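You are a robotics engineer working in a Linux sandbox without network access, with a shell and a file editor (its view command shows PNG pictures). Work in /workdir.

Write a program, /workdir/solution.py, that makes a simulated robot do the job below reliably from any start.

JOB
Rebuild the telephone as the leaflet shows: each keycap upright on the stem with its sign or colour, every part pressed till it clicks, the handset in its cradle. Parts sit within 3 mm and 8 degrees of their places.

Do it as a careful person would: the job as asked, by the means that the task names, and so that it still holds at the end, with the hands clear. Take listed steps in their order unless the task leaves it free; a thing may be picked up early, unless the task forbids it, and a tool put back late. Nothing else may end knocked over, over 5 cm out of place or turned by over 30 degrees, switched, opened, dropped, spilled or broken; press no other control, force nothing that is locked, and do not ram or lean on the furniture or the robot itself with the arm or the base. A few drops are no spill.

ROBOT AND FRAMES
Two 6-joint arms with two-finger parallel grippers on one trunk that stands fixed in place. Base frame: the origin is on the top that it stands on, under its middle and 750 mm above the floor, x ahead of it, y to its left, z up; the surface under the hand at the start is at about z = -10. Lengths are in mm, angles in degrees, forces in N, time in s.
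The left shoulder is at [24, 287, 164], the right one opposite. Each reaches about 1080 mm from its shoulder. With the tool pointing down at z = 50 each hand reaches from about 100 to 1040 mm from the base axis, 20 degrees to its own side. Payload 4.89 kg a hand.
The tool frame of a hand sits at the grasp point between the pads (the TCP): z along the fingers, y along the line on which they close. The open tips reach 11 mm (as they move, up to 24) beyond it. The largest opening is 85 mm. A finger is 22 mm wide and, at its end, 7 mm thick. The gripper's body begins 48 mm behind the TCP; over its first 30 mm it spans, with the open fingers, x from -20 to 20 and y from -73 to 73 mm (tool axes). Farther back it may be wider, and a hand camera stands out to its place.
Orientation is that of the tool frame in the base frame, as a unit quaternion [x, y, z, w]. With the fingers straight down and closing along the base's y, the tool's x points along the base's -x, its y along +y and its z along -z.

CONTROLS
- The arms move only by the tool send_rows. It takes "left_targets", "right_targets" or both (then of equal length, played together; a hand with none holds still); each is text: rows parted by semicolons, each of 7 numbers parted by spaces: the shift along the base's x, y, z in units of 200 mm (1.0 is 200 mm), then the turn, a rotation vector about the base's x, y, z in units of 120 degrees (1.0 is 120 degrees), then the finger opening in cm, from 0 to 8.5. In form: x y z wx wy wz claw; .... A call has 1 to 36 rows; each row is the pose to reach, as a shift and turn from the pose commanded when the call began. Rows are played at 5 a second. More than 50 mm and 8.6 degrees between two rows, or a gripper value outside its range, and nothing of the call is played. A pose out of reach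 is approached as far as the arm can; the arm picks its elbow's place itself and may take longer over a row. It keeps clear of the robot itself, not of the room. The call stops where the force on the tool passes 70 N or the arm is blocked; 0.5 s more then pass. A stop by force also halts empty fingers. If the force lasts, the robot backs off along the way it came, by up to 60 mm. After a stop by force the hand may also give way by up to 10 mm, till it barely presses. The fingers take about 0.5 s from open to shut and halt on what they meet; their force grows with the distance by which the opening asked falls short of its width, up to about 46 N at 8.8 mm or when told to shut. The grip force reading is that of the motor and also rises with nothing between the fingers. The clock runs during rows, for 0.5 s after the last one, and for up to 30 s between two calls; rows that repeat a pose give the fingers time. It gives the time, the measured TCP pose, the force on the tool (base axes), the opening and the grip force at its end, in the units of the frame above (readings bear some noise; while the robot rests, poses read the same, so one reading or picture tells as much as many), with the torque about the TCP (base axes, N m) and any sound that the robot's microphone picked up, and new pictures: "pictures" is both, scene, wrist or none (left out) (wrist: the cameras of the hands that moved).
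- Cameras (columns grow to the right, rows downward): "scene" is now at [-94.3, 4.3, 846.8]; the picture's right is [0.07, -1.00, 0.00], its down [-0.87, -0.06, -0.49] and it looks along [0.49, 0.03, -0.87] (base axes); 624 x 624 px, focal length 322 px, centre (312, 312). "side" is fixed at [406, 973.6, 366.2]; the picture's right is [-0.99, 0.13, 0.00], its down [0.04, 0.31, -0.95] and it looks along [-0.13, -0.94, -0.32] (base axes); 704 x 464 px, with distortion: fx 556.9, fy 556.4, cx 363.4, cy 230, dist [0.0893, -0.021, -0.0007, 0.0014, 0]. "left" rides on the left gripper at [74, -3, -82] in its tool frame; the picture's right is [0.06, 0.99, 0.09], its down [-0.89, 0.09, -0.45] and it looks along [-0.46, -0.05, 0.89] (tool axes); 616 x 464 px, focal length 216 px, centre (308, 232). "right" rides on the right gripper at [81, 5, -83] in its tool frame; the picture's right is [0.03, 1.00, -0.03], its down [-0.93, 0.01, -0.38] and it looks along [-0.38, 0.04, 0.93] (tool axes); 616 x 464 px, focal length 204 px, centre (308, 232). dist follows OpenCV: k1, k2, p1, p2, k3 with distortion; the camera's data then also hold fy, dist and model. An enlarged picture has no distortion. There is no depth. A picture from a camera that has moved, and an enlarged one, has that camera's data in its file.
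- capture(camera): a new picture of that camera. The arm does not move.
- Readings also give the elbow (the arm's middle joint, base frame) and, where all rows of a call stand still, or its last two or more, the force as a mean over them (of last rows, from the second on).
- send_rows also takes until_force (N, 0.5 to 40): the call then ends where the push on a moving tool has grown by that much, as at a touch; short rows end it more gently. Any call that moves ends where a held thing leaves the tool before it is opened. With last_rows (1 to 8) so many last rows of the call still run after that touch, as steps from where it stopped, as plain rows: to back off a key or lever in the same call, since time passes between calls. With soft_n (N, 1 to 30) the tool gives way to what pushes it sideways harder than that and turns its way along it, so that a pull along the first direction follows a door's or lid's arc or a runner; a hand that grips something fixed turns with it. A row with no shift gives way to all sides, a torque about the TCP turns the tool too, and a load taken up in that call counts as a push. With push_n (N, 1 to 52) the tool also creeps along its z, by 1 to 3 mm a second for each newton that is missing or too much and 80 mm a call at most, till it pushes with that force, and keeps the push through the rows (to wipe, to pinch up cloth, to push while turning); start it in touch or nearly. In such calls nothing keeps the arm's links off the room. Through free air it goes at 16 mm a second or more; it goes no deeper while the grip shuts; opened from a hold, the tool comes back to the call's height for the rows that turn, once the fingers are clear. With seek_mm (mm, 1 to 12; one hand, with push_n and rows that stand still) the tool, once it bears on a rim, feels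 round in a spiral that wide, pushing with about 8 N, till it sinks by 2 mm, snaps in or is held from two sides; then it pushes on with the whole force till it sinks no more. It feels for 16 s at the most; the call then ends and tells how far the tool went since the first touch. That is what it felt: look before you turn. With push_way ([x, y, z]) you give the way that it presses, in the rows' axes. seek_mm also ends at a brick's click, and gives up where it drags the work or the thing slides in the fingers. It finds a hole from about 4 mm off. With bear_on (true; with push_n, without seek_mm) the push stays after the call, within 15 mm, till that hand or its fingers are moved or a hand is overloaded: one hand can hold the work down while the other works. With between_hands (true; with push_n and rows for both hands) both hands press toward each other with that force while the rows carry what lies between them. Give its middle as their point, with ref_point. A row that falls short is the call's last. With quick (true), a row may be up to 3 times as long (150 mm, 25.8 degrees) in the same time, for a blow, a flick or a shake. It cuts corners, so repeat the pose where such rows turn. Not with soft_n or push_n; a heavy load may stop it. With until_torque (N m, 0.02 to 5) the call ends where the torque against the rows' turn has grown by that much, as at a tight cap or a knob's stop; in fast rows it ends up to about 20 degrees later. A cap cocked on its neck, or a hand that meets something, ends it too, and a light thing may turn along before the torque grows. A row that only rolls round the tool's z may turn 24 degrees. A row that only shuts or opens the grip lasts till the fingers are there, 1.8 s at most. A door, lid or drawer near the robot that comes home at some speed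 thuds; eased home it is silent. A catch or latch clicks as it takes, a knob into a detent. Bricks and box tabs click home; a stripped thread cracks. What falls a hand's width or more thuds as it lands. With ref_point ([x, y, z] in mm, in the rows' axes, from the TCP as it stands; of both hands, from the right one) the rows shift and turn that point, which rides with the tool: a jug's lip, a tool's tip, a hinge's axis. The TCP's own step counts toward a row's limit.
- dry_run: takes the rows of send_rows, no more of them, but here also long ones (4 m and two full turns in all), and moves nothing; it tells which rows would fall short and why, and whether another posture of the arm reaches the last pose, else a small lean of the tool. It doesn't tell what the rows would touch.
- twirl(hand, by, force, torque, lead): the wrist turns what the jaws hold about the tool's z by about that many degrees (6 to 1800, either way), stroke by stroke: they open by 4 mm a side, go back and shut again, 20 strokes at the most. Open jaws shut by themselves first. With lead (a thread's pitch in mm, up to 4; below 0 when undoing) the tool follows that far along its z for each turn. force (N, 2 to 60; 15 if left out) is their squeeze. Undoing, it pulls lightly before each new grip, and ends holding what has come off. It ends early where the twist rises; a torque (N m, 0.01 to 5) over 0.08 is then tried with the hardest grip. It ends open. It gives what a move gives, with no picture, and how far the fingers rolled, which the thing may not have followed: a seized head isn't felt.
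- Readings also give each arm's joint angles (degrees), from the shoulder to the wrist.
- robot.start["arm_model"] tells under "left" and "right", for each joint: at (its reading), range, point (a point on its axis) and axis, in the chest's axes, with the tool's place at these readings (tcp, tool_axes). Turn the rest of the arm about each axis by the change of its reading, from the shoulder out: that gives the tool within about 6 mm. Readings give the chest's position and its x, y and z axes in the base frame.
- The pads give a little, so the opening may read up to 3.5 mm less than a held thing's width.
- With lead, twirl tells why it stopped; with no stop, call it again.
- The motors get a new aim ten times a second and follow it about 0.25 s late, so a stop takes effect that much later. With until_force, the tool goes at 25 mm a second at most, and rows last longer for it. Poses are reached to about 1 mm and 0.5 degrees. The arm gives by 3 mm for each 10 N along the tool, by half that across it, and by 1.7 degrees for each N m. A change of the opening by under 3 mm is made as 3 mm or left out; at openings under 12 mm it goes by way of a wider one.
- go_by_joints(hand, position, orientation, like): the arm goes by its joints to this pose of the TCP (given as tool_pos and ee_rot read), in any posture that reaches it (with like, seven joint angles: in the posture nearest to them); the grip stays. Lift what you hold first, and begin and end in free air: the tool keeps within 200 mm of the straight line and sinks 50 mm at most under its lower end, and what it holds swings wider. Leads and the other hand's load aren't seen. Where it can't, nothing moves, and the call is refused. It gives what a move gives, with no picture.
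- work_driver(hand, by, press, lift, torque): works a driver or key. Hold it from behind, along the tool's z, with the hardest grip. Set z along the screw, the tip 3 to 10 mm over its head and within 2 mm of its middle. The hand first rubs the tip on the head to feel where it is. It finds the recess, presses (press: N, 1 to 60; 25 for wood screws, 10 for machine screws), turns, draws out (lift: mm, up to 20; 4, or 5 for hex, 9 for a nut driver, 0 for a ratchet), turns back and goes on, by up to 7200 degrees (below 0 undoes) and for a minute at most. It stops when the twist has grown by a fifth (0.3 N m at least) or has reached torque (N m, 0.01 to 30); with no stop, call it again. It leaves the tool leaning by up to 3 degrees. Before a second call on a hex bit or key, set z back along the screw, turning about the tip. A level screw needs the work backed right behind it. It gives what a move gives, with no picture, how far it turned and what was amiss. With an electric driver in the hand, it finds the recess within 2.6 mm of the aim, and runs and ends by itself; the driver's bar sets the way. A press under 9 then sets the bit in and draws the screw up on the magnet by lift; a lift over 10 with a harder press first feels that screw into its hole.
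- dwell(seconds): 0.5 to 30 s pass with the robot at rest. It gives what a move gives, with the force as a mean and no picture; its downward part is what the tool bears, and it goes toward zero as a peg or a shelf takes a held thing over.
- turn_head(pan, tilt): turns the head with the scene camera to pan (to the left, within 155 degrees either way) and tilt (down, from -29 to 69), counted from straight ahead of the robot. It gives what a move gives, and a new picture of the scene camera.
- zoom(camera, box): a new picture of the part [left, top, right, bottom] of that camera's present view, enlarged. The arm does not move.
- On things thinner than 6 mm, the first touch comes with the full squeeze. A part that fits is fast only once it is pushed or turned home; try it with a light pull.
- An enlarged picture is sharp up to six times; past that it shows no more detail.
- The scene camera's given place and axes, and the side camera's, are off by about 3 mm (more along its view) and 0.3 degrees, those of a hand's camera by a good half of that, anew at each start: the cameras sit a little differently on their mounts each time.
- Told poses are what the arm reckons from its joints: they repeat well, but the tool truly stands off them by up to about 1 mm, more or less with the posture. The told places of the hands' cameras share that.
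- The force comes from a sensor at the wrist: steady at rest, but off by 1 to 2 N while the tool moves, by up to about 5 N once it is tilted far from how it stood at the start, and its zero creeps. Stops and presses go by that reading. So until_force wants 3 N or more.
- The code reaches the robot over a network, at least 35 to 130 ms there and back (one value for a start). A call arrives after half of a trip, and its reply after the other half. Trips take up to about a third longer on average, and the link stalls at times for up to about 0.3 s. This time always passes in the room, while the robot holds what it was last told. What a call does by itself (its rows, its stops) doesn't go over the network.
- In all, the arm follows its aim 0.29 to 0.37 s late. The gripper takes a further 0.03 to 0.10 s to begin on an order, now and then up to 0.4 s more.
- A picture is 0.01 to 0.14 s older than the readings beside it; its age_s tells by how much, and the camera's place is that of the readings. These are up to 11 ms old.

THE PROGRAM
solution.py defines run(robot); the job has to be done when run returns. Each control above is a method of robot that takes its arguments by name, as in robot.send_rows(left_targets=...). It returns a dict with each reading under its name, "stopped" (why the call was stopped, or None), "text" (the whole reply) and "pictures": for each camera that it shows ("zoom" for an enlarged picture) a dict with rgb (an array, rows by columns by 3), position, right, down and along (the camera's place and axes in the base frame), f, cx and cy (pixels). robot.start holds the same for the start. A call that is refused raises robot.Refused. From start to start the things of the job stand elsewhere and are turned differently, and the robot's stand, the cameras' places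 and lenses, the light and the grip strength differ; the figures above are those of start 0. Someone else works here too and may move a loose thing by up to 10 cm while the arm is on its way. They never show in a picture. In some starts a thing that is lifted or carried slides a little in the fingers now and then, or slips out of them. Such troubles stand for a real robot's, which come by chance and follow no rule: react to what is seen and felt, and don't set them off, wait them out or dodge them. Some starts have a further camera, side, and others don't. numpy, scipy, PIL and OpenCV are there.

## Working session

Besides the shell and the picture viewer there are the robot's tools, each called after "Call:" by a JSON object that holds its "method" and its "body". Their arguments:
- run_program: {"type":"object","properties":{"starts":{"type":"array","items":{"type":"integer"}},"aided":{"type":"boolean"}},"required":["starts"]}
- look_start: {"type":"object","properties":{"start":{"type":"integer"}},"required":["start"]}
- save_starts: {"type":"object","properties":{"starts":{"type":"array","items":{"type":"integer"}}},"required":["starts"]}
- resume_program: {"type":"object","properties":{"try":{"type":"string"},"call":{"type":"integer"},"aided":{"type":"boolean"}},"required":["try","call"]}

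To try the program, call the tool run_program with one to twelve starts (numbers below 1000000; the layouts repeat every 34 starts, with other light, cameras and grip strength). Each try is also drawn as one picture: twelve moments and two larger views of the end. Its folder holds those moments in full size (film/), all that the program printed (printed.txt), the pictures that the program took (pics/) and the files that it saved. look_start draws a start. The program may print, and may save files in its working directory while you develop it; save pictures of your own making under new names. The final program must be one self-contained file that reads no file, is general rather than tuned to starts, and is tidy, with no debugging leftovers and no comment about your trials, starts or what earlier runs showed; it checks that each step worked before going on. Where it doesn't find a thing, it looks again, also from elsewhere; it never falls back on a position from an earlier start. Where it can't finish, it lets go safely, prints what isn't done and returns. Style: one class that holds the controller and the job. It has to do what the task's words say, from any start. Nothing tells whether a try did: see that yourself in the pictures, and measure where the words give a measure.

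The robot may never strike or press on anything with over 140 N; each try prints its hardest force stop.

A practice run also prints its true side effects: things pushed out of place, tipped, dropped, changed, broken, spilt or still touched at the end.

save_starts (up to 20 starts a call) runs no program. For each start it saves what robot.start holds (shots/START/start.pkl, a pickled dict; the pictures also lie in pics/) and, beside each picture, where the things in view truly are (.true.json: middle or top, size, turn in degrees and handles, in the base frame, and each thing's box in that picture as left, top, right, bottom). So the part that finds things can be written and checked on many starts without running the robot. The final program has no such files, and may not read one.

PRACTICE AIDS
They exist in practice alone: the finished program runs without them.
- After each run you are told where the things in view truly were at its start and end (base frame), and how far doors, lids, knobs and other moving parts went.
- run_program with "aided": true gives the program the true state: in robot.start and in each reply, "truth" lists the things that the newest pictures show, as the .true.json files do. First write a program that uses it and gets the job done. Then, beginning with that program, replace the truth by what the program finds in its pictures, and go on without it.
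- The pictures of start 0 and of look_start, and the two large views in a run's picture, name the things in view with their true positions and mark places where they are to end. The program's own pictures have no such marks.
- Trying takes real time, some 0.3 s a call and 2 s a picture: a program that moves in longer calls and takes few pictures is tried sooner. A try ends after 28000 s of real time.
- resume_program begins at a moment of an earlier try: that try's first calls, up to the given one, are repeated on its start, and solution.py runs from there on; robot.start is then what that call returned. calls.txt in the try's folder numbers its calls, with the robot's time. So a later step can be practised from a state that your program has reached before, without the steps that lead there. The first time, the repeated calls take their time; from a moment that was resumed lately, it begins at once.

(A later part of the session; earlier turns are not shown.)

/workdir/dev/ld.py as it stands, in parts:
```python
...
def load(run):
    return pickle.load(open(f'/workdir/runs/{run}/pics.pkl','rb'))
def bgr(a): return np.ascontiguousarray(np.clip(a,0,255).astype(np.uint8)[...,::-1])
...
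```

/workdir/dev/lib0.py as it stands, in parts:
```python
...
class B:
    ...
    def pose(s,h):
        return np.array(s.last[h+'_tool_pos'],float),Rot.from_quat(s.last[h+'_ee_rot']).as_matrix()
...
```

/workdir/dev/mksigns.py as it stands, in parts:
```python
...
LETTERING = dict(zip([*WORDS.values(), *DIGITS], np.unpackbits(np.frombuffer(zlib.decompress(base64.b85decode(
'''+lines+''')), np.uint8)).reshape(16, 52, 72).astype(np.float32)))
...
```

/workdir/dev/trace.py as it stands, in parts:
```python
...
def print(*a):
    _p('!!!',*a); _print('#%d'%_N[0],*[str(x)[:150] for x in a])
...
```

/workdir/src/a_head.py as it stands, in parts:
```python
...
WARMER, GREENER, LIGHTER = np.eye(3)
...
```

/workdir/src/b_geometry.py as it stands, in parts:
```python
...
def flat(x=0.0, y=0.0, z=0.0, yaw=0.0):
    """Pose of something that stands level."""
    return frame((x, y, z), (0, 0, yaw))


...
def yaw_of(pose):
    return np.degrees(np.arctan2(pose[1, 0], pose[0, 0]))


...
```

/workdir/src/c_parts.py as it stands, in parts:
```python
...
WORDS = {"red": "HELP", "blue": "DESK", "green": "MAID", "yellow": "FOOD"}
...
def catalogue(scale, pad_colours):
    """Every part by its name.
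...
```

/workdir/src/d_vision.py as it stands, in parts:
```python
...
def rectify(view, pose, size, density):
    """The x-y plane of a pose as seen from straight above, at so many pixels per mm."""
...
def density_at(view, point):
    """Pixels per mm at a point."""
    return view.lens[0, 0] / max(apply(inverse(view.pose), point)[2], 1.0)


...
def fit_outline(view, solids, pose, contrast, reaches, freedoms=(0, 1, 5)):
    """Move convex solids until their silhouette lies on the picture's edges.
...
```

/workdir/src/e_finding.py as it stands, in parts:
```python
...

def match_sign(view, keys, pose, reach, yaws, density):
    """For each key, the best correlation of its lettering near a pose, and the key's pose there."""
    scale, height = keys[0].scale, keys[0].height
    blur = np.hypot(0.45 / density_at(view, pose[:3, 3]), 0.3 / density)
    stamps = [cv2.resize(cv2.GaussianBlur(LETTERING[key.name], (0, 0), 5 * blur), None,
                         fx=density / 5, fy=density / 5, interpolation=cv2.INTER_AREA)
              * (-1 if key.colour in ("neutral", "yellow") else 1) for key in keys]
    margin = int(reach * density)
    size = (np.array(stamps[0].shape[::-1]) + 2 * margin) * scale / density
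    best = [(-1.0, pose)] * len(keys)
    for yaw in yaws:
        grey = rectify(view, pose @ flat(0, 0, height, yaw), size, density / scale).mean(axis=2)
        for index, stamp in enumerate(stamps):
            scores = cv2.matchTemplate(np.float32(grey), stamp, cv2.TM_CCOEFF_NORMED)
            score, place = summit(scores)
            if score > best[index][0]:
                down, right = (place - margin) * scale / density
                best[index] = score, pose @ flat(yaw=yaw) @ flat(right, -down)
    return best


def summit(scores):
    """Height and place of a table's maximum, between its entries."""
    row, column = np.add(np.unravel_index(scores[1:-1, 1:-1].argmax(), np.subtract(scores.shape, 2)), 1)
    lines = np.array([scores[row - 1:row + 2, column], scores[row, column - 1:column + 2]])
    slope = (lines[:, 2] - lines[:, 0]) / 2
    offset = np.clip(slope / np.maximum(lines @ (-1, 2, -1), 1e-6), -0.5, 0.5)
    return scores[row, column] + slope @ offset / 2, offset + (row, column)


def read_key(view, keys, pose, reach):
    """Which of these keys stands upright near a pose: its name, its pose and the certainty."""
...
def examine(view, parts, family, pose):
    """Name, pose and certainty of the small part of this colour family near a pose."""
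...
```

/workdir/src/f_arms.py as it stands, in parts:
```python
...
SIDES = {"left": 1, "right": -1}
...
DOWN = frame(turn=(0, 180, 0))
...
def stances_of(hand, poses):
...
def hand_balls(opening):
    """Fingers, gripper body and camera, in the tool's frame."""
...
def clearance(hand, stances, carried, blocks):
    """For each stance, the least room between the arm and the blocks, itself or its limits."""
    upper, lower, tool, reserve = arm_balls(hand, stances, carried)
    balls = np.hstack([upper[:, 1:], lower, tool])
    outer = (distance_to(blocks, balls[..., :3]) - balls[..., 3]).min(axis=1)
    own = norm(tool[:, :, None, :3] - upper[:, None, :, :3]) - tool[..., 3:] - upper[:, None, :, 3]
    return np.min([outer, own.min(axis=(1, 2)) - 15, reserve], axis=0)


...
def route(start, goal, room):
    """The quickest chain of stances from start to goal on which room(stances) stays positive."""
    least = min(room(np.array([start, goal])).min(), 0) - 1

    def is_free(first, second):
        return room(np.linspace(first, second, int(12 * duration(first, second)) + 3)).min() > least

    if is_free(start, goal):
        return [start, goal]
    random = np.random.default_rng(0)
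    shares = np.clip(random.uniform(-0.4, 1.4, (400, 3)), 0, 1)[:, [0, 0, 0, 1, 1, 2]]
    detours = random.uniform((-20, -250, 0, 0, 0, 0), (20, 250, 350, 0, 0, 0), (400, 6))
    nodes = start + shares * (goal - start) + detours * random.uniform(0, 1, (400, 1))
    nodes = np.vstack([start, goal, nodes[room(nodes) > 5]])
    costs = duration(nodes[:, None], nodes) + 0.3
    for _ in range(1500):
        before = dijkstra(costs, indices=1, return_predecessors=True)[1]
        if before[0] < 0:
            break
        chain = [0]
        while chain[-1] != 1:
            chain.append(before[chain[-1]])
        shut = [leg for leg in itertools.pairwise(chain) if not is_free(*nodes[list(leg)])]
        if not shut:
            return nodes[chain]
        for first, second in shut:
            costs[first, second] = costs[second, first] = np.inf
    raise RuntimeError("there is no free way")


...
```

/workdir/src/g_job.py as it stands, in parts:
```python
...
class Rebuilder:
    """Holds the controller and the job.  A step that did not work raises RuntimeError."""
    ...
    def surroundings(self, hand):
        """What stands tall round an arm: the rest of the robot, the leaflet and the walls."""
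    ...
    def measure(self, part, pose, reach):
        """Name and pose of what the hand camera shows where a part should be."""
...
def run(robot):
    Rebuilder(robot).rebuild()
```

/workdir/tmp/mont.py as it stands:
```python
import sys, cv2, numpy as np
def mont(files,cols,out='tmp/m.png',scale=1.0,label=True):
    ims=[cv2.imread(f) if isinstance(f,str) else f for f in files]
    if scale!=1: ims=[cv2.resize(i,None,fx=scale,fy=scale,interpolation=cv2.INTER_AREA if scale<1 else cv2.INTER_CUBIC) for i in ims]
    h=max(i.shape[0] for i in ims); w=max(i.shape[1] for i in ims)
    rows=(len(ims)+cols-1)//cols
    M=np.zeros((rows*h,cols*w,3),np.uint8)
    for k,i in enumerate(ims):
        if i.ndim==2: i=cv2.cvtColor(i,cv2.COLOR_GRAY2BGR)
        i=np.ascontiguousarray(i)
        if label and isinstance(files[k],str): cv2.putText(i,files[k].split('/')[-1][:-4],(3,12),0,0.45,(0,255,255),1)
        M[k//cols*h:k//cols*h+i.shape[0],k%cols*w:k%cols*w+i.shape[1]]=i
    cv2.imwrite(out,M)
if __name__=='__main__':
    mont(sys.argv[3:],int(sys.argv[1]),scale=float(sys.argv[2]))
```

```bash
    def best_grip(self, part, pose):
        """The handiest grip on a part, with the seat that it can reach (None: only a regrip helps)."""
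        choices = []
        for hand, width in itertools.product(SIDES, {grip[1] for grip in part.grips}):
            ways = [(grip_pose(part.hold, yaw, lean), reluctance + abs(lean) * 0.8, lean)
                    for yaw, span, reluctance in part.grips if span == width
                    for lean in range(-30, 46, 15)]
            grips, costs, leans = map(np.array, zip(*ways))
            taking = stances_of(hand, pose @ grips)
            costs = costs + self.effort(hand, taking) + self.hindrance(hand, pose @ grips, width + 12, part)
            for failed_hand, failed in self.failed_grips:
                costs += 15 * (failed_hand == hand) * (duration(taking, failed) < 0.3)
            goals = np.array([self.phone @ seat @ grips for seat in part.seats])
            onward = (self.hindrance(hand, goals, width + RELEASE, part).reshape(goals.shape[:2])
                      + duration(taking, stances_of(hand, goals).reshape(len(goals), -1, 6)))
            direct = (onward.min(axis=0) < 35) & (leans <= 30)
            costs = costs + np.where(direct, onward.min(axis=0), 35)
            index = costs.argmin()
            choices.append(SimpleNamespace(
                part=part, hand=hand, grip=grips[index], width=width, cost=costs[index],
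                seat=part.seats[onward[:, index].argmin()] if direct[index] else None))
        return min(choices, key=lambda choice: choice.cost)

    # ------------------------------------------------------------------------------ handling

    def approach(self, part):
        """Bring a hand over a part and measure it from there.  Returns the grip to take."""
        measured = False
        for _ in range(8):
            if part.name not in self.loose:
                self.search(part.name)
            pose = self.resting(self.loose[part.name])
            choice = self.best_grip(part, pose)
            if choice.cost == np.inf:
                raise RuntimeError("no hand can get at it")
            above = raised(pose @ choice.grip, CRUISE)
            distance, angle = gap(above, self.aim)
            if measured and choice.hand == self.hand and distance < 25 and angle < 12:
                return choice
            if choice.hand != self.hand or choice.hand not in self.corrections:
                self.take_hand(choice.hand)
                continue
            self.travel(above, choice.width + 12)
            name, pose = self.measure(part, pose, 14)
            measured = name == part.name
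            del self.loose[part.name]
            if name in self.loose:
                self.loose[part.name] = self.loose[name]
            self.loose[name] = pose
        raise RuntimeError("it cannot be made out")

    def resting(self, pose):
        """The same pose at the height of the table or of the deck, whichever is nearer."""
        drops = pose[2, 3] - np.array([self.level, self.phone[2, 3]])
        return raised(pose, -min(drops, key=abs))

    def pick(self, choice):
        """Close the fingers on a part, measure it between them and lift it."""
        part, pose = choice.part, self.loose[choice.part.name]
        goal = pose @ choice.grip
        self.failed_grips.append((self.hand, stances_of(self.hand, goal)))
        self.go(line(self.aim, raised(goal, 45)) + line(raised(goal, 45), goal, 16), choice.width + 12)
        self.set_fingers(0)
        if abs(self.width - choice.width) > 1.8:
            self.set_fingers(choice.width + 12)
            raise RuntimeError("the fingers did not close on it squarely")
        if part.name in LETTERING:
            _, seen = self.measure(part, pose, 3)
            choice.grip = inverse(min((seen, seen @ flat(yaw=180)), key=lambda way: gap(way, pose)[1])) @ self.tool()
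        else:
            offset = (inverse(goal) @ self.tool())[:3, 3]
            choice.grip = choice.grip @ frame(offset * (1, 0, 1))
        self.held = choice
        del self.loose[part.name]
        self.rise(CRUISE)

    def check_hold(self):
        """Make sure that the part still sits in the fingers as it was taken."""
        part, pose = self.held.part, self.tool() @ inverse(self.held.grip)
        if abs(self.width - self.held.width) > 1.8:
            raise RuntimeError("it has left the fingers")
        if part.name in LETTERING:
            _, seen = self.measure(part, pose, 8)
            if gap(seen, pose)[0] > 0.8:
                raise RuntimeError("it has slid in the fingers")

    def press(self, force):
        """Push down until a click or this force, then take the load off.  Returns whether it clicked."""
        zero = self.upward_force - STIFFNESS * (self.tool()[2, 3] - self.aim[2, 3])
        for _ in range(3):
            missing = force - (self.upward_force - zero)
            if "snap" in self.sounds or missing < 4:
                break
            self.send(line(self.aim, raised(self.aim, -missing / STIFFNESS), 3))
        self.send(line(self.aim, raised(self.aim, self.tool()[2, 3] - self.aim[2, 3] - 0.5)))
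        return "snap" in self.sounds

    def let_go(self):
        self.set_fingers(self.width + RELEASE)
        self.held = None

    def insert(self):
        """Carry the held part to its seat, push it home and let go."""
        part, seat, grip = self.held.part, self.held.seat, self.held.grip
        height = CRUISE - self.scale * DECK_HEIGHT
        self.travel(raised(self.phone @ seat @ grip, height))
        self.check_hold()
        self.track_phone()
        goal = self.phone @ seat @ grip
        self.sounds = ""
        self.send(line(self.aim, raised(goal, 16)) + line(raised(goal, 16), raised(goal, 2), 4))
        if self.tool()[2, 3] - goal[2, 3] > 4:
            self.rise(height)
            raise RuntimeError("it does not slip onto its seat")
        clicked = self.press(30)
        self.let_go()
        self.rise(max(height, part.height + 15))
        self.seated[part.name] = seat
        if not clicked and part.name != "handset":
            self.press_from_above(part)

    def press_from_above(self, part):
        """Press a part home with the shut fingers, harder than a grip can."""
        top = self.phone @ self.seated[part.name]
        poses = np.array([top @ grip_pose(part.height + 2, yaw, 0) for yaw in range(0, 360, 90)])
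        costs = (self.hindrance(self.hand, poses, 0, part)
                 + self.effort(self.hand, stances_of(self.hand, poses)))
        goal = poses[costs.argmin()]
        self.travel(raised(goal, 20), 0)
        self.send(line(self.aim, goal, 8))
        clicked = self.press(56)
        self.rise(25)
        if not clicked:
            raise RuntimeError("it does not click")

    def set_down(self):
        """Put the held part on a free place of the table, where it is handy to take again."""
        part, grip = self.held.part, self.held.grip
        places = np.array([flat(x, y, self.level, yaw) for x in range(140, 600, 30)
                           for y in range(-540, 541, 30) for yaw in range(0, 360, 45)])
        blocks = self.surroundings(self.hand) + self.work_blocks(part.name)[1:]
        stances = stances_of(self.hand, places @ grip)
        for place in places[self.effort(self.hand, stances).argsort()]:
            if (distance_to(blocks, apply(place, footprint(part))).min() > 22
                    and self.hindrance(self.hand, place @ grip, self.held.width + 12, part)[0] < 10
                    and self.best_grip(part, place).seat is not None):
                break
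        else:
            raise RuntimeError("there is no room to put it down")
        self.travel(raised(place @ grip, CRUISE))
        self.go(line(self.aim, raised(place @ grip, 14), 25))
        self.send(line(self.aim, raised(place @ grip, -1), 1.5), until_force=4)
        self.let_go()
        self.loose[part.name] = place
        self.rise(CRUISE)

    def recover(self):
        """After a step that did not work: free the hand, and look at everything again."""
        if self.held and self.width < 5:
            self.held = None
        short = self.level + CRUISE + FINGERTIP + 5 - self.aim[2, 3]
        if short > 0:
            self.rise(short)
        if self.held:
            self.set_down()
        else:
            self.survey()

    def mount(self, name):
        """Bring one part from wherever it lies to its seat."""
        for _ in range(3):
            self.pick(self.approach(self.parts[name]))
            if self.held.seat is not None:
                return self.insert()
            self.set_down()
        raise RuntimeError("no grip on it reaches its seat")

    def clear_view(self):
        """Draw both hands back over the leaflet's top, stand the arms up and look down."""
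        for self.hand in SIDES:
            x, _, z = self.aim[:3, 3]
            self.go(line(self.aim, flat(min(480 - x, 0), 0, max(400 - z, 0)) @ self.aim), 20)
        for self.hand in SIDES:
            self.park()
        self.cameras["scene"] = view_of(self.robot.turn_head(pan=0, tilt=66)["pictures"]["scene"])

    def next_part(self, names):
        """Of the parts of one step, the handiest."""
        return min(names, key=lambda name: self.best_grip(self.parts[name], self.resting(self.loose[name])).cost
                   if name in self.loose else np.inf)

    def rebuild(self):
        self.clear_view()
        self.survey()
        setbacks = 0
        for step in STEPS:
            while missing := [name for name in step if name not in self.seated]:
                name = self.next_part(missing)
                try:
                    self.mount(name)
                    self.failed_grips.clear()
                except RuntimeError as setback:
                    print(f"{name}: {setback}")
                    setbacks += 1
                    if setbacks > 6:
                        return
                    self.recover()
        self.park()


def run(robot):
    Rebuilder(robot).rebuild()
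EOF
python - <<'EOF'
s=open('src/a_head.py').read()
s=s.replace('from scipy.spatial','from scipy.sparse.csgraph import dijkstra\nfrom scipy.spatial').replace('SURE = 0.85','SURE = 0.8')
open('src/a_head.py','w').write(s)
s=open('src/d_vision.py').read()
s=s.replace('rgb=np.asarray(picture["rgb"], np.float32)','rgb=np.asarray(picture["rgb"], np.uint8)')
s=s.replace('''    return cv2.warpPerspective(view.rgb, warp, (width, height),
                               flags=cv2.INTER_LINEAR | cv2.WARP_INVERSE_MAP)''','''    return np.float32(cv2.warpPerspective(view.rgb, warp, (width, height),
                                          flags=cv2.INTER_LINEAR | cv2.WARP_INVERSE_MAP))''')
open('src/d_vision.py','w').write(s)
s=open('src/e_finding.py').read()
s=s.replace('np.hypot(1.0 /','np.hypot(0.45 /').replace('def pad_colours','def read_pads')
s=s.replace('''    return pose, share


def examine''','''    return pose, share ** (0.25 if part.colour == "dark" else 0.5)


def examine''')
s=s.replace('def keep_within','''def find_phone(view, chart, mark, contrast):
    """Pose and scale of the telephone, from the patch that looks most like its mark."""
    sides, centre = np.ptp(mark, axis=0)[:2], mark.mean(axis=0)
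    family, area = "green" if contrast is GREENER else "neutral", sides.prod()
    deck = np.array([(x, y, 0) for x in range(-125, 60, 20) for y in range(-90, 100, 20)])
    guesses = []
    for patch in patches(chart, family, DECK_HEIGHT + centre[2], (0.4 * area, 1.5 * area)):
        scale = patch.sides[0] / sides.max()
        for yaw in (0, 180) if sides[0] > sides[1] else (90, -90):
            pose = patch.pose @ flat(yaw=yaw) @ frame(-scale * centre)
            pose, share = fit_outline(view, [scale * mark], pose, contrast, (6, 3, 1.5))
            columns, rows, _ = ((apply(pose, scale * deck) - chart.origin) * (1, -1, 0)).T
            bare = ndimage.map_coordinates(chart.masks["table"], (rows, columns), order=0).mean()
            if bare < 0.1 and 0.85 < scale < 1.15:
                guesses.append((share - bare, pose, scale))
    if not guesses:
        raise RuntimeError("the telephone is not in sight")
    return max(guesses, key=lambda guess: guess[0])[1:]


def keep_within''')
open('src/e_finding.py','w').write(s)
s=open('src/c_parts.py').read()
s+='''
def footprint(part):
    """Points all over the ground that a part covers."""
    corners = np.vstack(part.solids)
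    xs, ys = (np.linspace(low, high, int((high - low) / 20) + 2)
              for low, high in zip(corners.min(axis=0)[:2], corners.max(axis=0)))
    return np.array([(x, y, 0) for x in xs for y in ys])

'''
open('src/c_parts.py','w').write(s)
EOF
cat > dev/trace.py <<'EOF'

# ======== development tracing
import time as _time, pickle as _pickle, traceback as _tb
np.set_printoptions(suppress=True, precision=2, linewidth=200)
_LOG=[]; _T0=_time.time(); _PICS=[]; _N=[0]; _TRUTH={}
def _p(*a):
    _LOG.append(' '.join(str(x) for x in a))
def _f(p): return '(%.1f %.1f %.1f|%.1f)'%(*p[:3,3],yaw_of(p))
def _wrapf(name,show):
    f=globals()[name]
    def g(*a,**k):
        r=f(*a,**k)
        t=show(a,r)
        if t: _p('     ',name,t)
        return r
    globals()[name]=g
_wrapf('read_key',lambda a,r: a[0].rgb.shape[1]<700 and '%s %s %.3f'%(r[0],_f(r[1]),r[2]))
_wrapf('fit_outline',lambda a,r: a[0].rgb.shape[1]<700 and '%s d%s %.2f'%(_f(r[0]),_f(inverse(a[2])@r[0]),r[1]))
_wrapf('calibrate',lambda a,r: '%s %s phone %s s %.4f level %.2f'%(r[0][:3,3],turn_of(r[0]),_f(r[1]),r[2],r[1][2,3]-32*r[2]))
_wrapf('route',lambda a,r: len(r)>2 and 'via %d'%(len(r)-2))
class _Robot:
    def __init__(s,r): s._r=r; s.start=r.start; s.Refused=r.Refused
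    def __getattr__(s,n):
        f=getattr(s._r,n)
        def g(**k):
            _N[0]+=1; r=f(**k)
            for t in r.get('truth') or []: _TRUTH[t['name'].split()[0]]=t
            if n=='send_rows':
                h='left' if 'left_targets' in k else 'right'
                _p('      #%d t=%.1f %s n=%d'%(_N[0],r['t'],h[0],k[h+'_targets'].count(';')+1),r[h+'_tool_pos'],'F',r[h+'_wrist_force'],'w',r[h+'_gripper_width'],r.get('heard') or '',r['stopped'] or '',{q:v for q,v in r.items() if q not in s.start and q not in('truth','heard') and 'allow' not in q and 'mean' not in q} or '')
            return r
        return g
def _wrapm(name,show=lambda s,a,r:''):
    f=getattr(Rebuilder,name)
    def g(s,*a,**k):
        _p('  >',name,*[getattr(x,'name',x) for x in a if isinstance(x,(str,int,float)) or hasattr(x,'name')]); s._in=name
        r=f(s,*a,**k)
        t=show(s,a,r)
        if t: _p('  <',name,t)
        return r
    setattr(Rebuilder,name,g)
for _n in 'mount insert recover set_down calibrate_camera search press_from_above park check_hold track_phone press right'.split():
    if hasattr(Rebuilder,_n): _wrapm(_n)
_wrapm('survey',lambda s,a,r:'phone %s s %.3f missing %s %s'%(_f(s.phone),s.scale,[n for n in s.parts if n not in s.loose and n not in s.seated],{n:_f(p) for n,p in s.loose.items()}))
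_wrapm('approach',lambda s,a,r:'%s w %.1f lean %.0f cost %.1f direct %s'%(r.hand,r.width,np.degrees(np.arcsin(r.grip[2,0])),r.cost,r.seat is not None))
_wrapm('pick',lambda s,a,r:'held %s'%_f(inverse(s.held.grip)))
_pic=Rebuilder.picture
def _picture(s,c,b):
    v=_pic(s,c,b)
    if c!='scene':
        _PICS.append(dict(n=_N[0],tag=getattr(s,'_in',''),hand=c,rgb=v.rgb,lens=v.lens,pose=v.pose,tool=s.tool(),phone=s.phone,scale=s.scale,level=s.level,held=s.held and (s.held.part.name,s.held.grip),seated=list(s.seated),truth=dict(_TRUTH)))
        _p('      pic %d #%d'%(len(_PICS)-1,_N[0]))
    return v
Rebuilder.picture=_picture
_print=print
def print(*a):
    _p('!!!',*a); _print('#%d'%_N[0],*[str(x)[:150] for x in a])
def _main(b): b.rebuild()
def run(robot):
    b=Rebuilder(_Robot(robot))
    try: _main(b)
    except Exception: _print(_tb.format_exc()[-900:])
    open('log.txt','w').write('\n'.join(_LOG)+'\n')
    for p in _PICS: p['rgb']=cv2.imencode('.png',p['rgb'])[1]
    _pickle.dump(_PICS,open('views.pkl','wb'))
    _print('seated %d t=%.0f real=%.0f cpu=%.0f'%(len(b.seated),b.reading['t'],_time.time()-_T0,_time.process_time()))
EOF
cat > build.sh <<'EOF'
#!/bin/bash
# build.sh [extra dev files]  -> solution.py
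cd /workdir; cat src/*.py "$@" > solution.py; python -c "import ast;ast.parse(open('solution.py').read())"
EOF
chmod +x build.sh; ./build.sh dev/trace.py; wc solution.py; df -h /workdir | tail -1
```

```text
 1281  7205 63300 solution.py
/dev/vda        252G  2.6G   79G   4% /
```

Call:
{"method": "run_program", "body": {"starts": [12], "aided": true}}

```text
start 12: the program ran to its end; ended at 93 s after 148 calls; force stops 0; side effects: none; picture: runs/009_start12/film.png
truly, at the start (base frame, mm): telephone base middle [312.0, -139.0, 20.0], turned -89.0 degrees; washed handset middle [299.0, 207.0, 17.0], turned 90.0 degrees; one keycap middle [430.0, -573.0, 6.0], turned 87.0 degrees; two keycap middle [463.0, -12.0, 6.0], turned 166.0 degrees; three keycap middle [385.0, -273.0, 6.0], turned 55.0 degrees; four keycap middle [212.0, 4.0, 6.0], turned 19.0 degrees; five keycap middle [283.0, 61.0, 6.0], turned 131.0 degrees; six keycap middle [203.0, -402.0, 6.0], turned 174.0 degrees; seven keycap middle [132.0, -174.0, 6.0], turned -57.0 degrees; eight keycap middle [154.0, -264.0, 6.0], turned 110.0 degrees; nine keycap middle [414.0, -452.0, 6.0], turned 121.0 degrees; star keycap middle [432.0, 118.0, 6.0], turned -170.0 degrees; zero keycap middle [466.0, -330.0, 6.0], turned -70.0 degrees; hash keycap middle [55.0, -284.0, 6.0], turned 138.0 degrees; help keycap middle [121.0, -7.0, 6.0], turned -144.0 degrees; reception keycap middle [92.0, -140.0, 6.0], turned 110.0 degrees
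truly, at the end (base frame, mm): telephone base middle [312.0, -139.0, 20.0], turned -89.0 degrees; washed handset middle [299.0, 207.0, 17.0], turned 90.0 degrees; one keycap middle [430.0, -573.0, 6.0], turned 87.0 degrees; two keycap middle [463.0, -12.0, 6.0], turned 166.0 degrees; three keycap middle [385.0, -273.0, 6.0], turned 55.0 degrees; four keycap middle [212.0, 4.0, 6.0], turned 19.0 degrees; five keycap middle [283.0, 61.0, 6.0], turned 131.0 degrees; six keycap middle [203.0, -402.0, 6.0], turned 174.0 degrees; seven keycap middle [132.0, -174.0, 6.0], turned -57.0 degrees; eight keycap middle [154.0, -264.0, 6.0], turned 110.0 degrees; nine keycap middle [414.0, -452.0, 6.0], turned 121.0 degrees; star keycap middle [432.0, 118.0, 6.0], turned -170.0 degrees; zero keycap middle [466.0, -330.0, 6.0], turned -70.0 degrees; hash keycap middle [55.0, -284.0, 6.0], turned 138.0 degrees; help keycap middle [121.0, -7.0, 6.0], turned -144.0 degrees; reception keycap middle [92.0, -140.0, 6.0], turned 110.0 degrees
#38 FOOD: it is not where it was
#58 FOOD: there is no free way
#76 FOOD: there is no free way
#94 FOOD: there is no free way
#112 FOOD: there is no free way
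#130 FOOD: there is no free way
#148 FOOD: there is no free way
seated 0 t=52 real=128 cpu=42
```

```bash
cd /workdir
head -70 runs/009_start12/log.txt | cut -c1-260
```

```text
      #1 t=1.5 l n=4 [479.6, -23.8, 399.8] F [-0.4, -0.1, 0.6] w 19.7   
      #2 t=2.8 r n=3 [480.0, -560.3, 400.2] F [0.1, 0.9, -0.3] w 20.5   
  > park
      #3 t=7.3 l n=19 [-74.1, 175.7, 704.6] F [-0.3, 0.2, 0.4] w 19.7   
  > park
      #4 t=13.0 r n=25 [-74.3, -175.3, 705.0] F [-0.5, 0.0, 0.0] w 20.5   
  > survey
  > park
  < survey phone (307.6 -176.5 27.0|-89.2) s 1.017 missing [] {'handset': '(296.6 206.3 -5.0|90.0)', 'hook cap': '(126.7 80.9 -5.0|-144.4)', 'FOOD': '(234.0 -349.0 -5.0|-64.9)', 'face plate': '(282.1 -621.1 -5.0|172.0)', 'DESK': '(89.4 -139.7 -5.0|109.4)', 'HE
  > mount FOOD
  > approach FOOD
  > park
  > calibrate_camera
      route via 1
      #24 t=25.9 l n=18 [286.8, -225.1, 277.1] F [0.1, -0.3, 0.5] w 31.6   
      pic 0 #25
      pic 1 #26
      #27 t=27.9 l n=5 [286.0, -224.9, 132.1] F [1.0, -0.3, 0.6] w 31.6   
      pic 2 #28
      #29 t=32.7 l n=20 [296.4, -186.6, 148.8] F [0.2, 1.0, -0.2] w 31.6   
      #30 t=34.4 l n=5 [299.3, -179.9, 153.1] F [1.1, 1.3, 0.3] w 31.6   
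      pic 3 #31
      #32 t=38.6 l n=17 [342.8, -201.7, 132.2] F [-0.3, 0.7, 0.5] w 31.6   
      pic 4 #33
      fit_outline (310.5 -177.8 27.0|-89.3) d(1.4 2.9 0.0|-0.1) 0.51
      fit_outline (310.3 -177.8 29.4|-89.3) d(-0.1 -0.1 2.4|-0.0) 1.00
      fit_outline (312.1 -177.4 27.0|-89.3) d(1.0 4.5 0.0|-0.1) 0.48
      fit_outline (311.3 -177.8 30.1|-89.3) d(0.4 -0.9 3.1|0.0) 1.00
      fit_outline (310.4 -172.9 27.0|-89.4) d(-3.5 2.9 0.0|-0.3) 0.58
      fit_outline (308.6 -174.0 30.9|-89.5) d(1.0 -1.8 3.9|-0.0) 1.00
      fit_outline (311.2 -175.3 27.0|-89.3) d(-1.1 3.6 0.0|-0.1) 0.38
      fit_outline (312.1 -175.6 30.2|-89.2) d(0.3 0.9 3.2|0.1) 0.97
      calibrate [-2.57 -0.13 -2.17] [ 0.04  0.4  -0.09] phone (310.2 -176.3 32.9|-89.0) s 1.0117 level 0.50
      #34 t=40.9 l n=6 [233.2, -349.4, 92.8] F [-0.3, 0.5, 1.1] w 26.5   
      pic 5 #35
      read_key FOOD (236.8 -349.0 0.5|-64.4) 0.939
  < approach left w 14.2 lean -0 cost 22.4 direct True
  > pick
      #36 t=42.8 l n=5 [236.6, -348.8, 28.8] F [-0.4, -0.3, 1.0] w 26.5   
      #37 t=44.2 l n=2 [236.6, -348.8, 29.0] F [-0.3, -0.1, 1.9] w 14.0   
      pic 6 #38
      read_key FOOD (236.4 -349.4 0.5|-64.4) 0.778
!!! FOOD: it is not where it was
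  > recover
      #39 t=45.9 l n=3 [236.4, -348.9, 92.8] F [-1.0, -1.0, 0.0] w 14.0   
  > survey
  > park
      route via 1
      #40 t=52.2 l n=22 [-73.9, 175.1, 705.1] F [-0.2, -0.4, 0.3] w 20.0   
  < survey phone (304.7 -175.3 32.5|-89.2) s 1.012 missing [] {'handset': '(293.9 205.0 0.5|89.9)', 'hook cap': '(125.1 80.5 0.5|-144.0)', 'FOOD': '(229.0 -343.8 0.5|-67.3)', 'face plate': '(279.7 -617.0 0.5|172.0)', 'DESK': '(88.1 -138.8 0.5|109.4)', 'knob': 
  > mount FOOD
  > approach FOOD
!!! FOOD: there is no free way
  > recover
  > survey
  > park
  < survey phone (304.8 -175.3 32.5|-89.2) s 1.012 missing [] {'hook cap': '(125.0 80.6 0.5|-143.2)', 'handset': '(293.8 205.0 0.5|89.9)', 'FOOD': '(229.0 -343.8 0.5|-67.3)', 'face plate': '(279.7 -617.0 0.5|172.0)', 'DESK': '(88.1 -138.8 0.5|109.6)', 'HELP': 
  > mount FOOD
  > approach FOOD
!!! FOOD: there is no free way
  > recover
  > survey
  > park
  < survey phone (304.8 -175.3 32.5|-89.2) s 1.012 missing [] {'handset': '(293.8 205.0 0.5|90.0)', 'hook cap': '(125.1 80.5 0.5|-143.1)', 'FOOD': '(229.0 -343.8 0.5|-66.9)', 'face plate': '(279.7 -617.0 0.5|172.1)', 'knob': '(365.6 -389.9 0.5|-117.0)', 'DESK'
  > mount FOOD
  > approach FOOD
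!!! FOOD: there is no free way
  > recover
  > survey
  > park
```

```bash
cd /workdir && cat >> dev/ld.py <<'EOF'
np.set_printoptions(suppress=True,precision=2,linewidth=200)
def views(run):
    V=[SimpleNamespace(**p) for p in pickle.load(open(glob.glob(f'/workdir/runs/{run}*/views.pkl' if not run[-1].isdigit() or 'start' not in run else f'/workdir/runs/{run}/views.pkl')[0],'rb'))]
    for v in V: v.rgb=cv2.imdecode(v.rgb,1)
    return V
def fake(s=0):
    return Rebuilder(SimpleNamespace(start=pickle.load(open(f'/workdir/shots/{s}/start.pkl','rb'))))
EOF
cat > tmp/a.py <<'EOF'
exec(open('/workdir/dev/ld.py').read())
b=fake(12)
for h,sd in SIDES.items(): b.aims[h]=flat(-74,175*sd,705,-90*sd)@DOWN
st=stances_of('left',[b.aims['left'],flat(229,-343.8,93,-67)@DOWN,flat(229,-343.8,93,113)@DOWN]); print(st)
B=b.surroundings('left')
S=np.linspace(st[0],st[1],12)
for k,bl in enumerate(B[:10]): print(k,clearance('left',S,hand_balls(26),[bl]).round())
print(clearance('left',S,hand_balls(26),B[10:]).round())
V=views('009')
mont([bgr(v.rgb) for v in V[1:7]],3)
EOF
python tmp/a.py
```

```text
[[ -90.    245.    705.     -0.      0.     -0.  ]
 [ -67.66  770.71   93.     -0.      0.      0.66]
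 [ -67.66  770.71   93.      0.      0.   -179.34]]
0 [ 4. 48. 79. 81. 83. 85. 87. 89. 91. 93. 95. 94.]
1 [ 4.  6.  6.  6.  5.  5.  5.  6.  6.  7.  9. 11.]
2 [ 4. 48. 79. 81. 83. 85. 87. 89. 91. 93. 95. 90.]
3 [ 4. 48. 79. 81. 83. 85. 87. 89. 91. 63. 33. 42.]
4 [ 4. 48. 79. 81. 83. 85. 87. 89. 91. 93. 95. 97.]
5 [ 4. 48. 79. 81. 83. 85. 87. 89. 91. 93. 95. 97.]
6 [ 4. 48. 79. 81. 83. 85. 87. 89. 91. 93. 95. 97.]
7 [  4.  40.   7. -33. -11.   9.  38.  74.  91.  93.  68.  47.]
8 [  4.  20. -13.  -0.  52.  85.  87.  89.  91.  93.  95.  97.]
9 [ 4. 48. 79. 81. 83. 85. 87. 89. 91. 93. 95. 97.]
[ 4. 48. 79. 56. 26. 14. 32. 84. 91. 93. 95. 97.]
```

View /workdir/tmp/m.png

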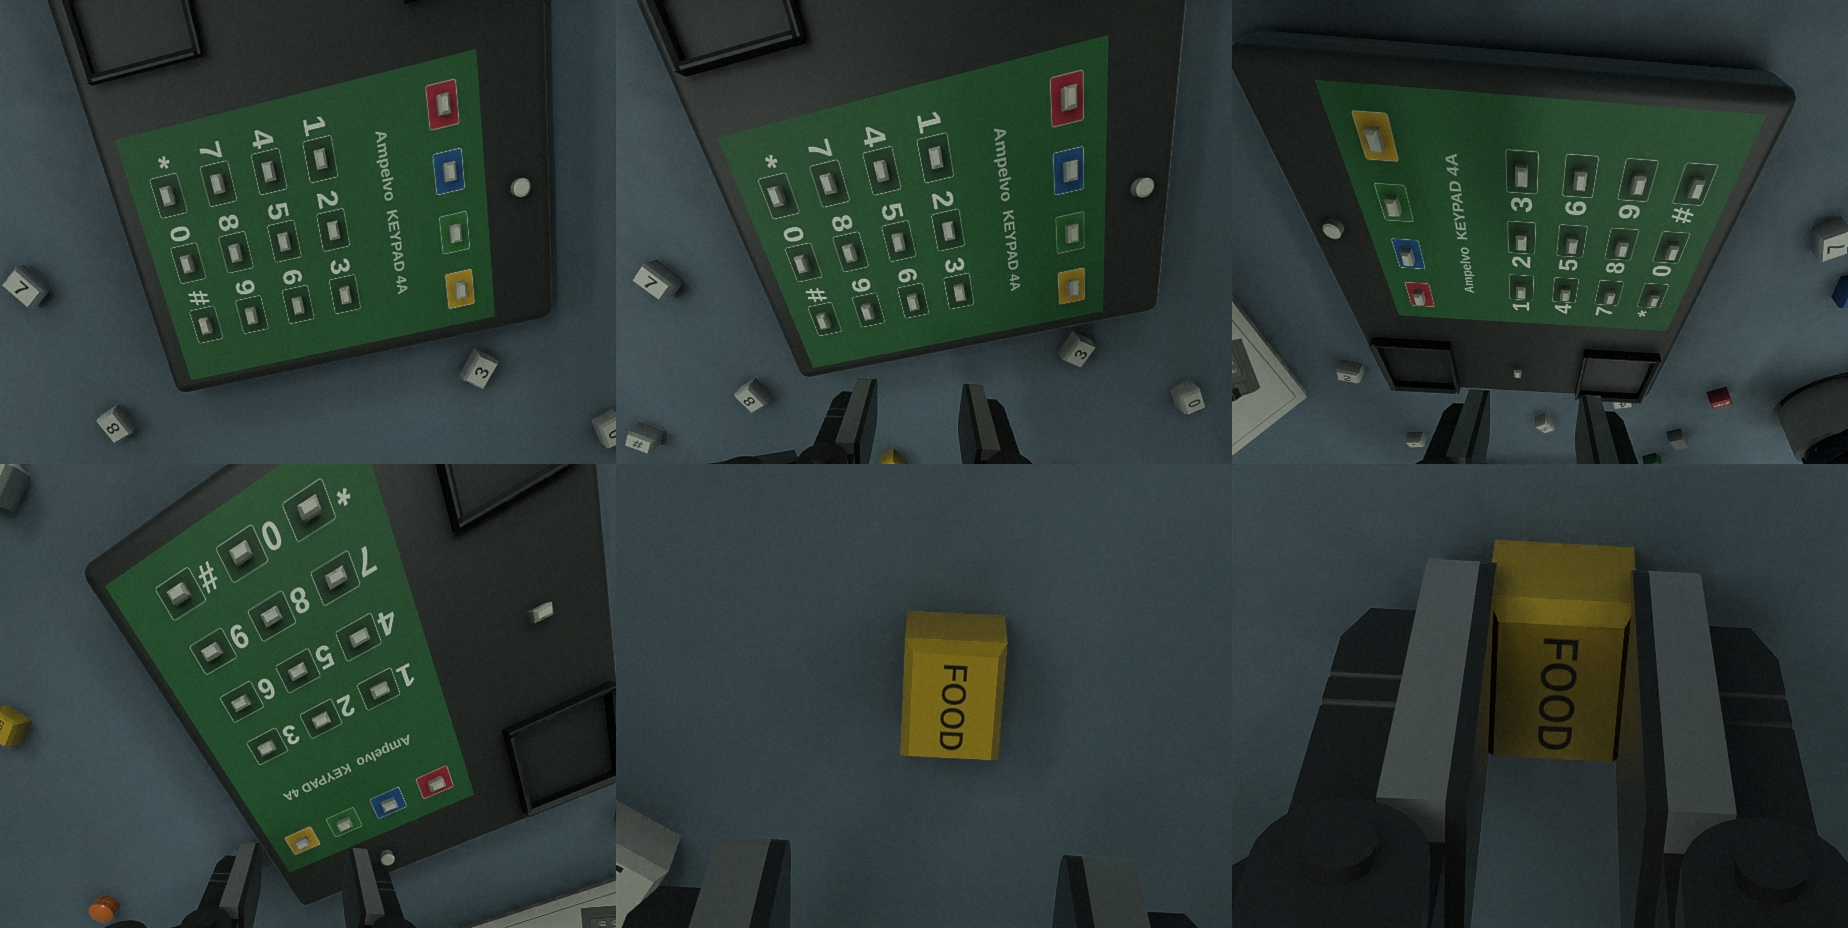

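```bash
cd /workdir && python - <<'EOF'
s=open('src/e_finding.py').read()
a=s.index('def match_sign'); b=s.index('def summit')
s=s[:a]+'''def strokes(rgb, density, light):
    """How far thin light (or dark) strokes stand out from their ground, whatever the shade."""
    grey = cv2.GaussianBlur(rgb.mean(axis=2), (0, 0), 0.6) + 4
    ground = cv2.morphologyEx(grey, cv2.MORPH_OPEN if light else cv2.MORPH_CLOSE,
                              np.ones((int(1.6 * density) * 2 + 1,) * 2))
    return abs(grey / ground - 1)


def match_sign(view, keys, pose, reach, yaws, density):
    """For each key, the best correlation of its lettering near a pose, and the key's pose there."""
    scale, height = keys[0].scale, keys[0].height
    blur = np.hypot(0.45 / density_at(view, pose[:3, 3]), 0.65 / density)
    stamps = [cv2.resize(cv2.GaussianBlur(LETTERING[key.name], (0, 0), 5 * blur), None,
                         fx=density / 5, fy=density / 5, interpolation=cv2.INTER_AREA) for key in keys]
    lights = [key.colour not in ("neutral", "yellow") for key in keys]
    margin = int(reach * density)
    size = (np.array(stamps[0].shape[::-1]) + 2 * margin) * scale / density
    best = [(-1.0, pose)] * len(keys)
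    for yaw in yaws:
        top = rectify(view, pose @ flat(0, 0, height, yaw), size, density / scale)
        inks = {light: strokes(top, density, light) for light in set(lights)}
        for index, (stamp, light) in enumerate(zip(stamps, lights)):
            score, place = summit(cv2.matchTemplate(inks[light], stamp, cv2.TM_CCOEFF_NORMED))
            if score > best[index][0]:
                down, right = (place - margin) * scale / density
                best[index] = score, pose @ flat(yaw=yaw) @ flat(right, -down)
    return best


'''+s[b:]
open('src/e_finding.py','w').write(s)
s=open('src/f_arms.py').read()
s=s.replace('upper[:, 1:], lower','upper[:, 3:], lower').replace('room(nodes) > 5','room(nodes) > 2')
open('src/f_arms.py','w').write(s)
s=open('src/g_job.py').read()
s=s.replace('''        if part.name in LETTERING:
            _, seen = self.measure(part, pose, 3)''','''        self.held = choice
        del self.loose[part.name]
        if part.name in LETTERING:
            _, seen = self.measure(part, pose, 3)''').replace('''        self.held = choice
        del self.loose[part.name]
        self.rise''','        self.rise')
open('src/g_job.py','w').write(s)
EOF
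cat > tmp/a.py <<'EOF'
exec(open('/workdir/dev/ld.py').read())
V=views('009'); P=catalogue(V[5].scale,list(WORDS))
for v in V[5:7]:
    n,p,sc=read_key(v,[P['FOOD']],flat(236,-349,0.5,-64),5); print(sc,p[:3,3],yaw_of(p))
q,sh=fit_outline(V[5],P['FOOD'].solids,p,WARMER,(2,1,.5)); print(q[:3,3],yaw_of(q))
S=pickle.load(open('tmp/signs2.pkl','rb')); s=V[5].scale
S['FOOD']=[rectify(V[5],q@flat(0,0,13*s),(20*s,16*s),10/s)]; pickle.dump(S,open('tmp/signs2.pkl','wb'))
EOF
python tmp/a.py; python dev/mksigns.py
cat > dev/t_spots.py <<'EOF'
exec(open('/workdir/dev/ld.py').read())
J=pickle.load(open('tmp/J.pkl','rb'))
R=[examine(V,catalogue(s,list(WORDS)),fam,p) for V,s,fam,p in J]
print(np.histogram([r[2] for r in R],np.arange(0.5,1.01,0.05))[0],sorted([(round(float(r[2]),2),r[0]) for r in R if 0.7<r[2]<0.9]))
EOF
python dev/t_spots.py; ./build.sh dev/trace.py
```

```text
0.9683857906126321 [ 236.76 -348.97    0.5 ] -64.50000000000001
0.95298192282117 [ 236.35 -349.37    0.5 ] -64.50000000000001
[ 236.67 -348.9     0.5 ] -64.27516700099768
1433
[  4   6   9  10  28   7   4   7  22 162] [(0.7, '7'), (0.71, '1'), (0.71, '1'), (0.71, '7'), (0.71, '7'), (0.71, '7'), (0.71, '7'), (0.71, 'hook cap'), (0.72, '1'), (0.72, '1'), (0.72, '7'), (0.73, '*'), (0.73, '1'), (0.73, '1'), (0.73, '1'), (0.73, '7'), (0.73, 'hook cap'), (0.73, 'hook cap'), (0.74, '*'), (0.74, '1'), (0.74, '1'), (0.74, '1'), (0.74, '1'), (0.74, '1'), (0.74, '1'), (0.74, '7'), (0.74, '7'), (0.74, 'hook cap'), (0.75, '1'), (0.75, '1'), (0.76, '7'), (0.76, '7'), (0.77, '*'), (0.77, 'hook cap'), (0.78, 'hook cap'), (0.8, '*'), (0.8, '*'), (0.84, 'hook cap'), (0.85, 'HELP'), (0.85, 'HELP'), (0.86, 'HELP'), (0.86, 'HELP'), (0.87, 'hook cap'), (0.88, 'hook cap'), (0.88, 'knob'), (0.89, 'hook cap')]
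```

Call:
{"method": "run_program", "body": {"starts": [12], "aided": true}}

```text
start 12: the program ran to its end; ended at 432 s after 314 calls; force stops 0; side effects: tel hash is still touched; picture: runs/010_start12/film.png
truly, at the start (base frame, mm): telephone base middle [312.0, -139.0, 20.0], turned -89.0 degrees; washed handset middle [299.0, 207.0, 17.0], turned 90.0 degrees; one keycap middle [430.0, -573.0, 6.0], turned 87.0 degrees; two keycap middle [463.0, -12.0, 6.0], turned 166.0 degrees; three keycap middle [385.0, -273.0, 6.0], turned 55.0 degrees; four keycap middle [212.0, 4.0, 6.0], turned 19.0 degrees; five keycap middle [283.0, 61.0, 6.0], turned 131.0 degrees; six keycap middle [203.0, -402.0, 6.0], turned 174.0 degrees; seven keycap middle [132.0, -174.0, 6.0], turned -57.0 degrees; eight keycap middle [154.0, -264.0, 6.0], turned 110.0 degrees; nine keycap middle [414.0, -452.0, 6.0], turned 121.0 degrees; star keycap middle [432.0, 118.0, 6.0], turned -170.0 degrees; zero keycap middle [466.0, -330.0, 6.0], turned -70.0 degrees; hash keycap middle [55.0, -284.0, 6.0], turned 138.0 degrees; help keycap middle [121.0, -7.0, 6.0], turned -144.0 degrees; reception keycap middle [92.0, -140.0, 6.0], turned 110.0 degrees
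truly, at the end (base frame, mm): telephone base middle [311.0, -137.0, 20.0], turned -89.0 degrees; washed handset middle [299.0, 207.0, 17.0], turned 90.0 degrees; one keycap middle [309.0, -142.0, 39.0], turned -88.0 degrees; two keycap middle [310.0, -174.0, 39.0], turned -89.0 degrees; three keycap middle [311.0, -207.0, 39.0], turned -89.0 degrees; four keycap middle [284.0, -143.0, 39.0], turned -89.0 degrees; five keycap middle [284.0, -175.0, 39.0], turned -89.0 degrees; six keycap middle [285.0, -207.0, 39.0], turned -88.0 degrees; seven keycap middle [258.0, -143.0, 39.0], turned -89.0 degrees; eight keycap middle [258.0, -175.0, 39.0], turned -89.0 degrees; nine keycap middle [259.0, -208.0, 39.0], turned -89.0 degrees; star keycap middle [232.0, -144.0, 39.0], turned -89.0 degrees; zero keycap middle [233.0, -176.0, 39.0], turned -88.0 degrees; hash keycap middle [55.0, -284.0, 72.0], turned 138.0 degrees; help keycap middle [370.0, -131.0, 39.0], turned -89.0 degrees; reception keycap middle [371.0, -159.0, 39.0], turned -89.0 degrees
#52 MAID: it is not where it was
#203 *: it has slid in the fingers
#232 9: it has slid in the fingers
#313 #: there is no free way
 "solution.py", line 1283, in run
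    try: _main(b)
         ~~~~~^^^
  File "solution.py", line 1280, in _main
    def _main(b): b.rebuild()
                  ~~~~~~~~~^^
  File "solution.py", line 1217, in rebuild
    self.recover()
    ~~~~~~~~~~~~^^
  File "solution.py", line 1259, in g
    r=f(s,*a,**k)
  File "solution.py", line 1175, in recover
    self.set_down()
    ~~~~~~~~~~~~~^^
  File "solution.py", line 1259, in g
    r=f(s,*a,**k)
  File "solution.py", line 1160, in set_down
    self.travel(raised(place @ grip, CRUISE))
    ~~~~~~~~~~~^^^^^^^^^^^^^^^^^^^^^^^^^^^^^^
  File "solution.py", line 798, in travel
    chain = route(start, end, lambda stances: clearance(self.hand, stances, carried, blocks))
  File "solution.py", line 1234, in g
    r=f(*a,**k)
  File "solution.py", line 694, in route
    raise RuntimeError("there is no free way")
RuntimeError: there is no free way

seated 15 t=432 real=384 cpu=46
```

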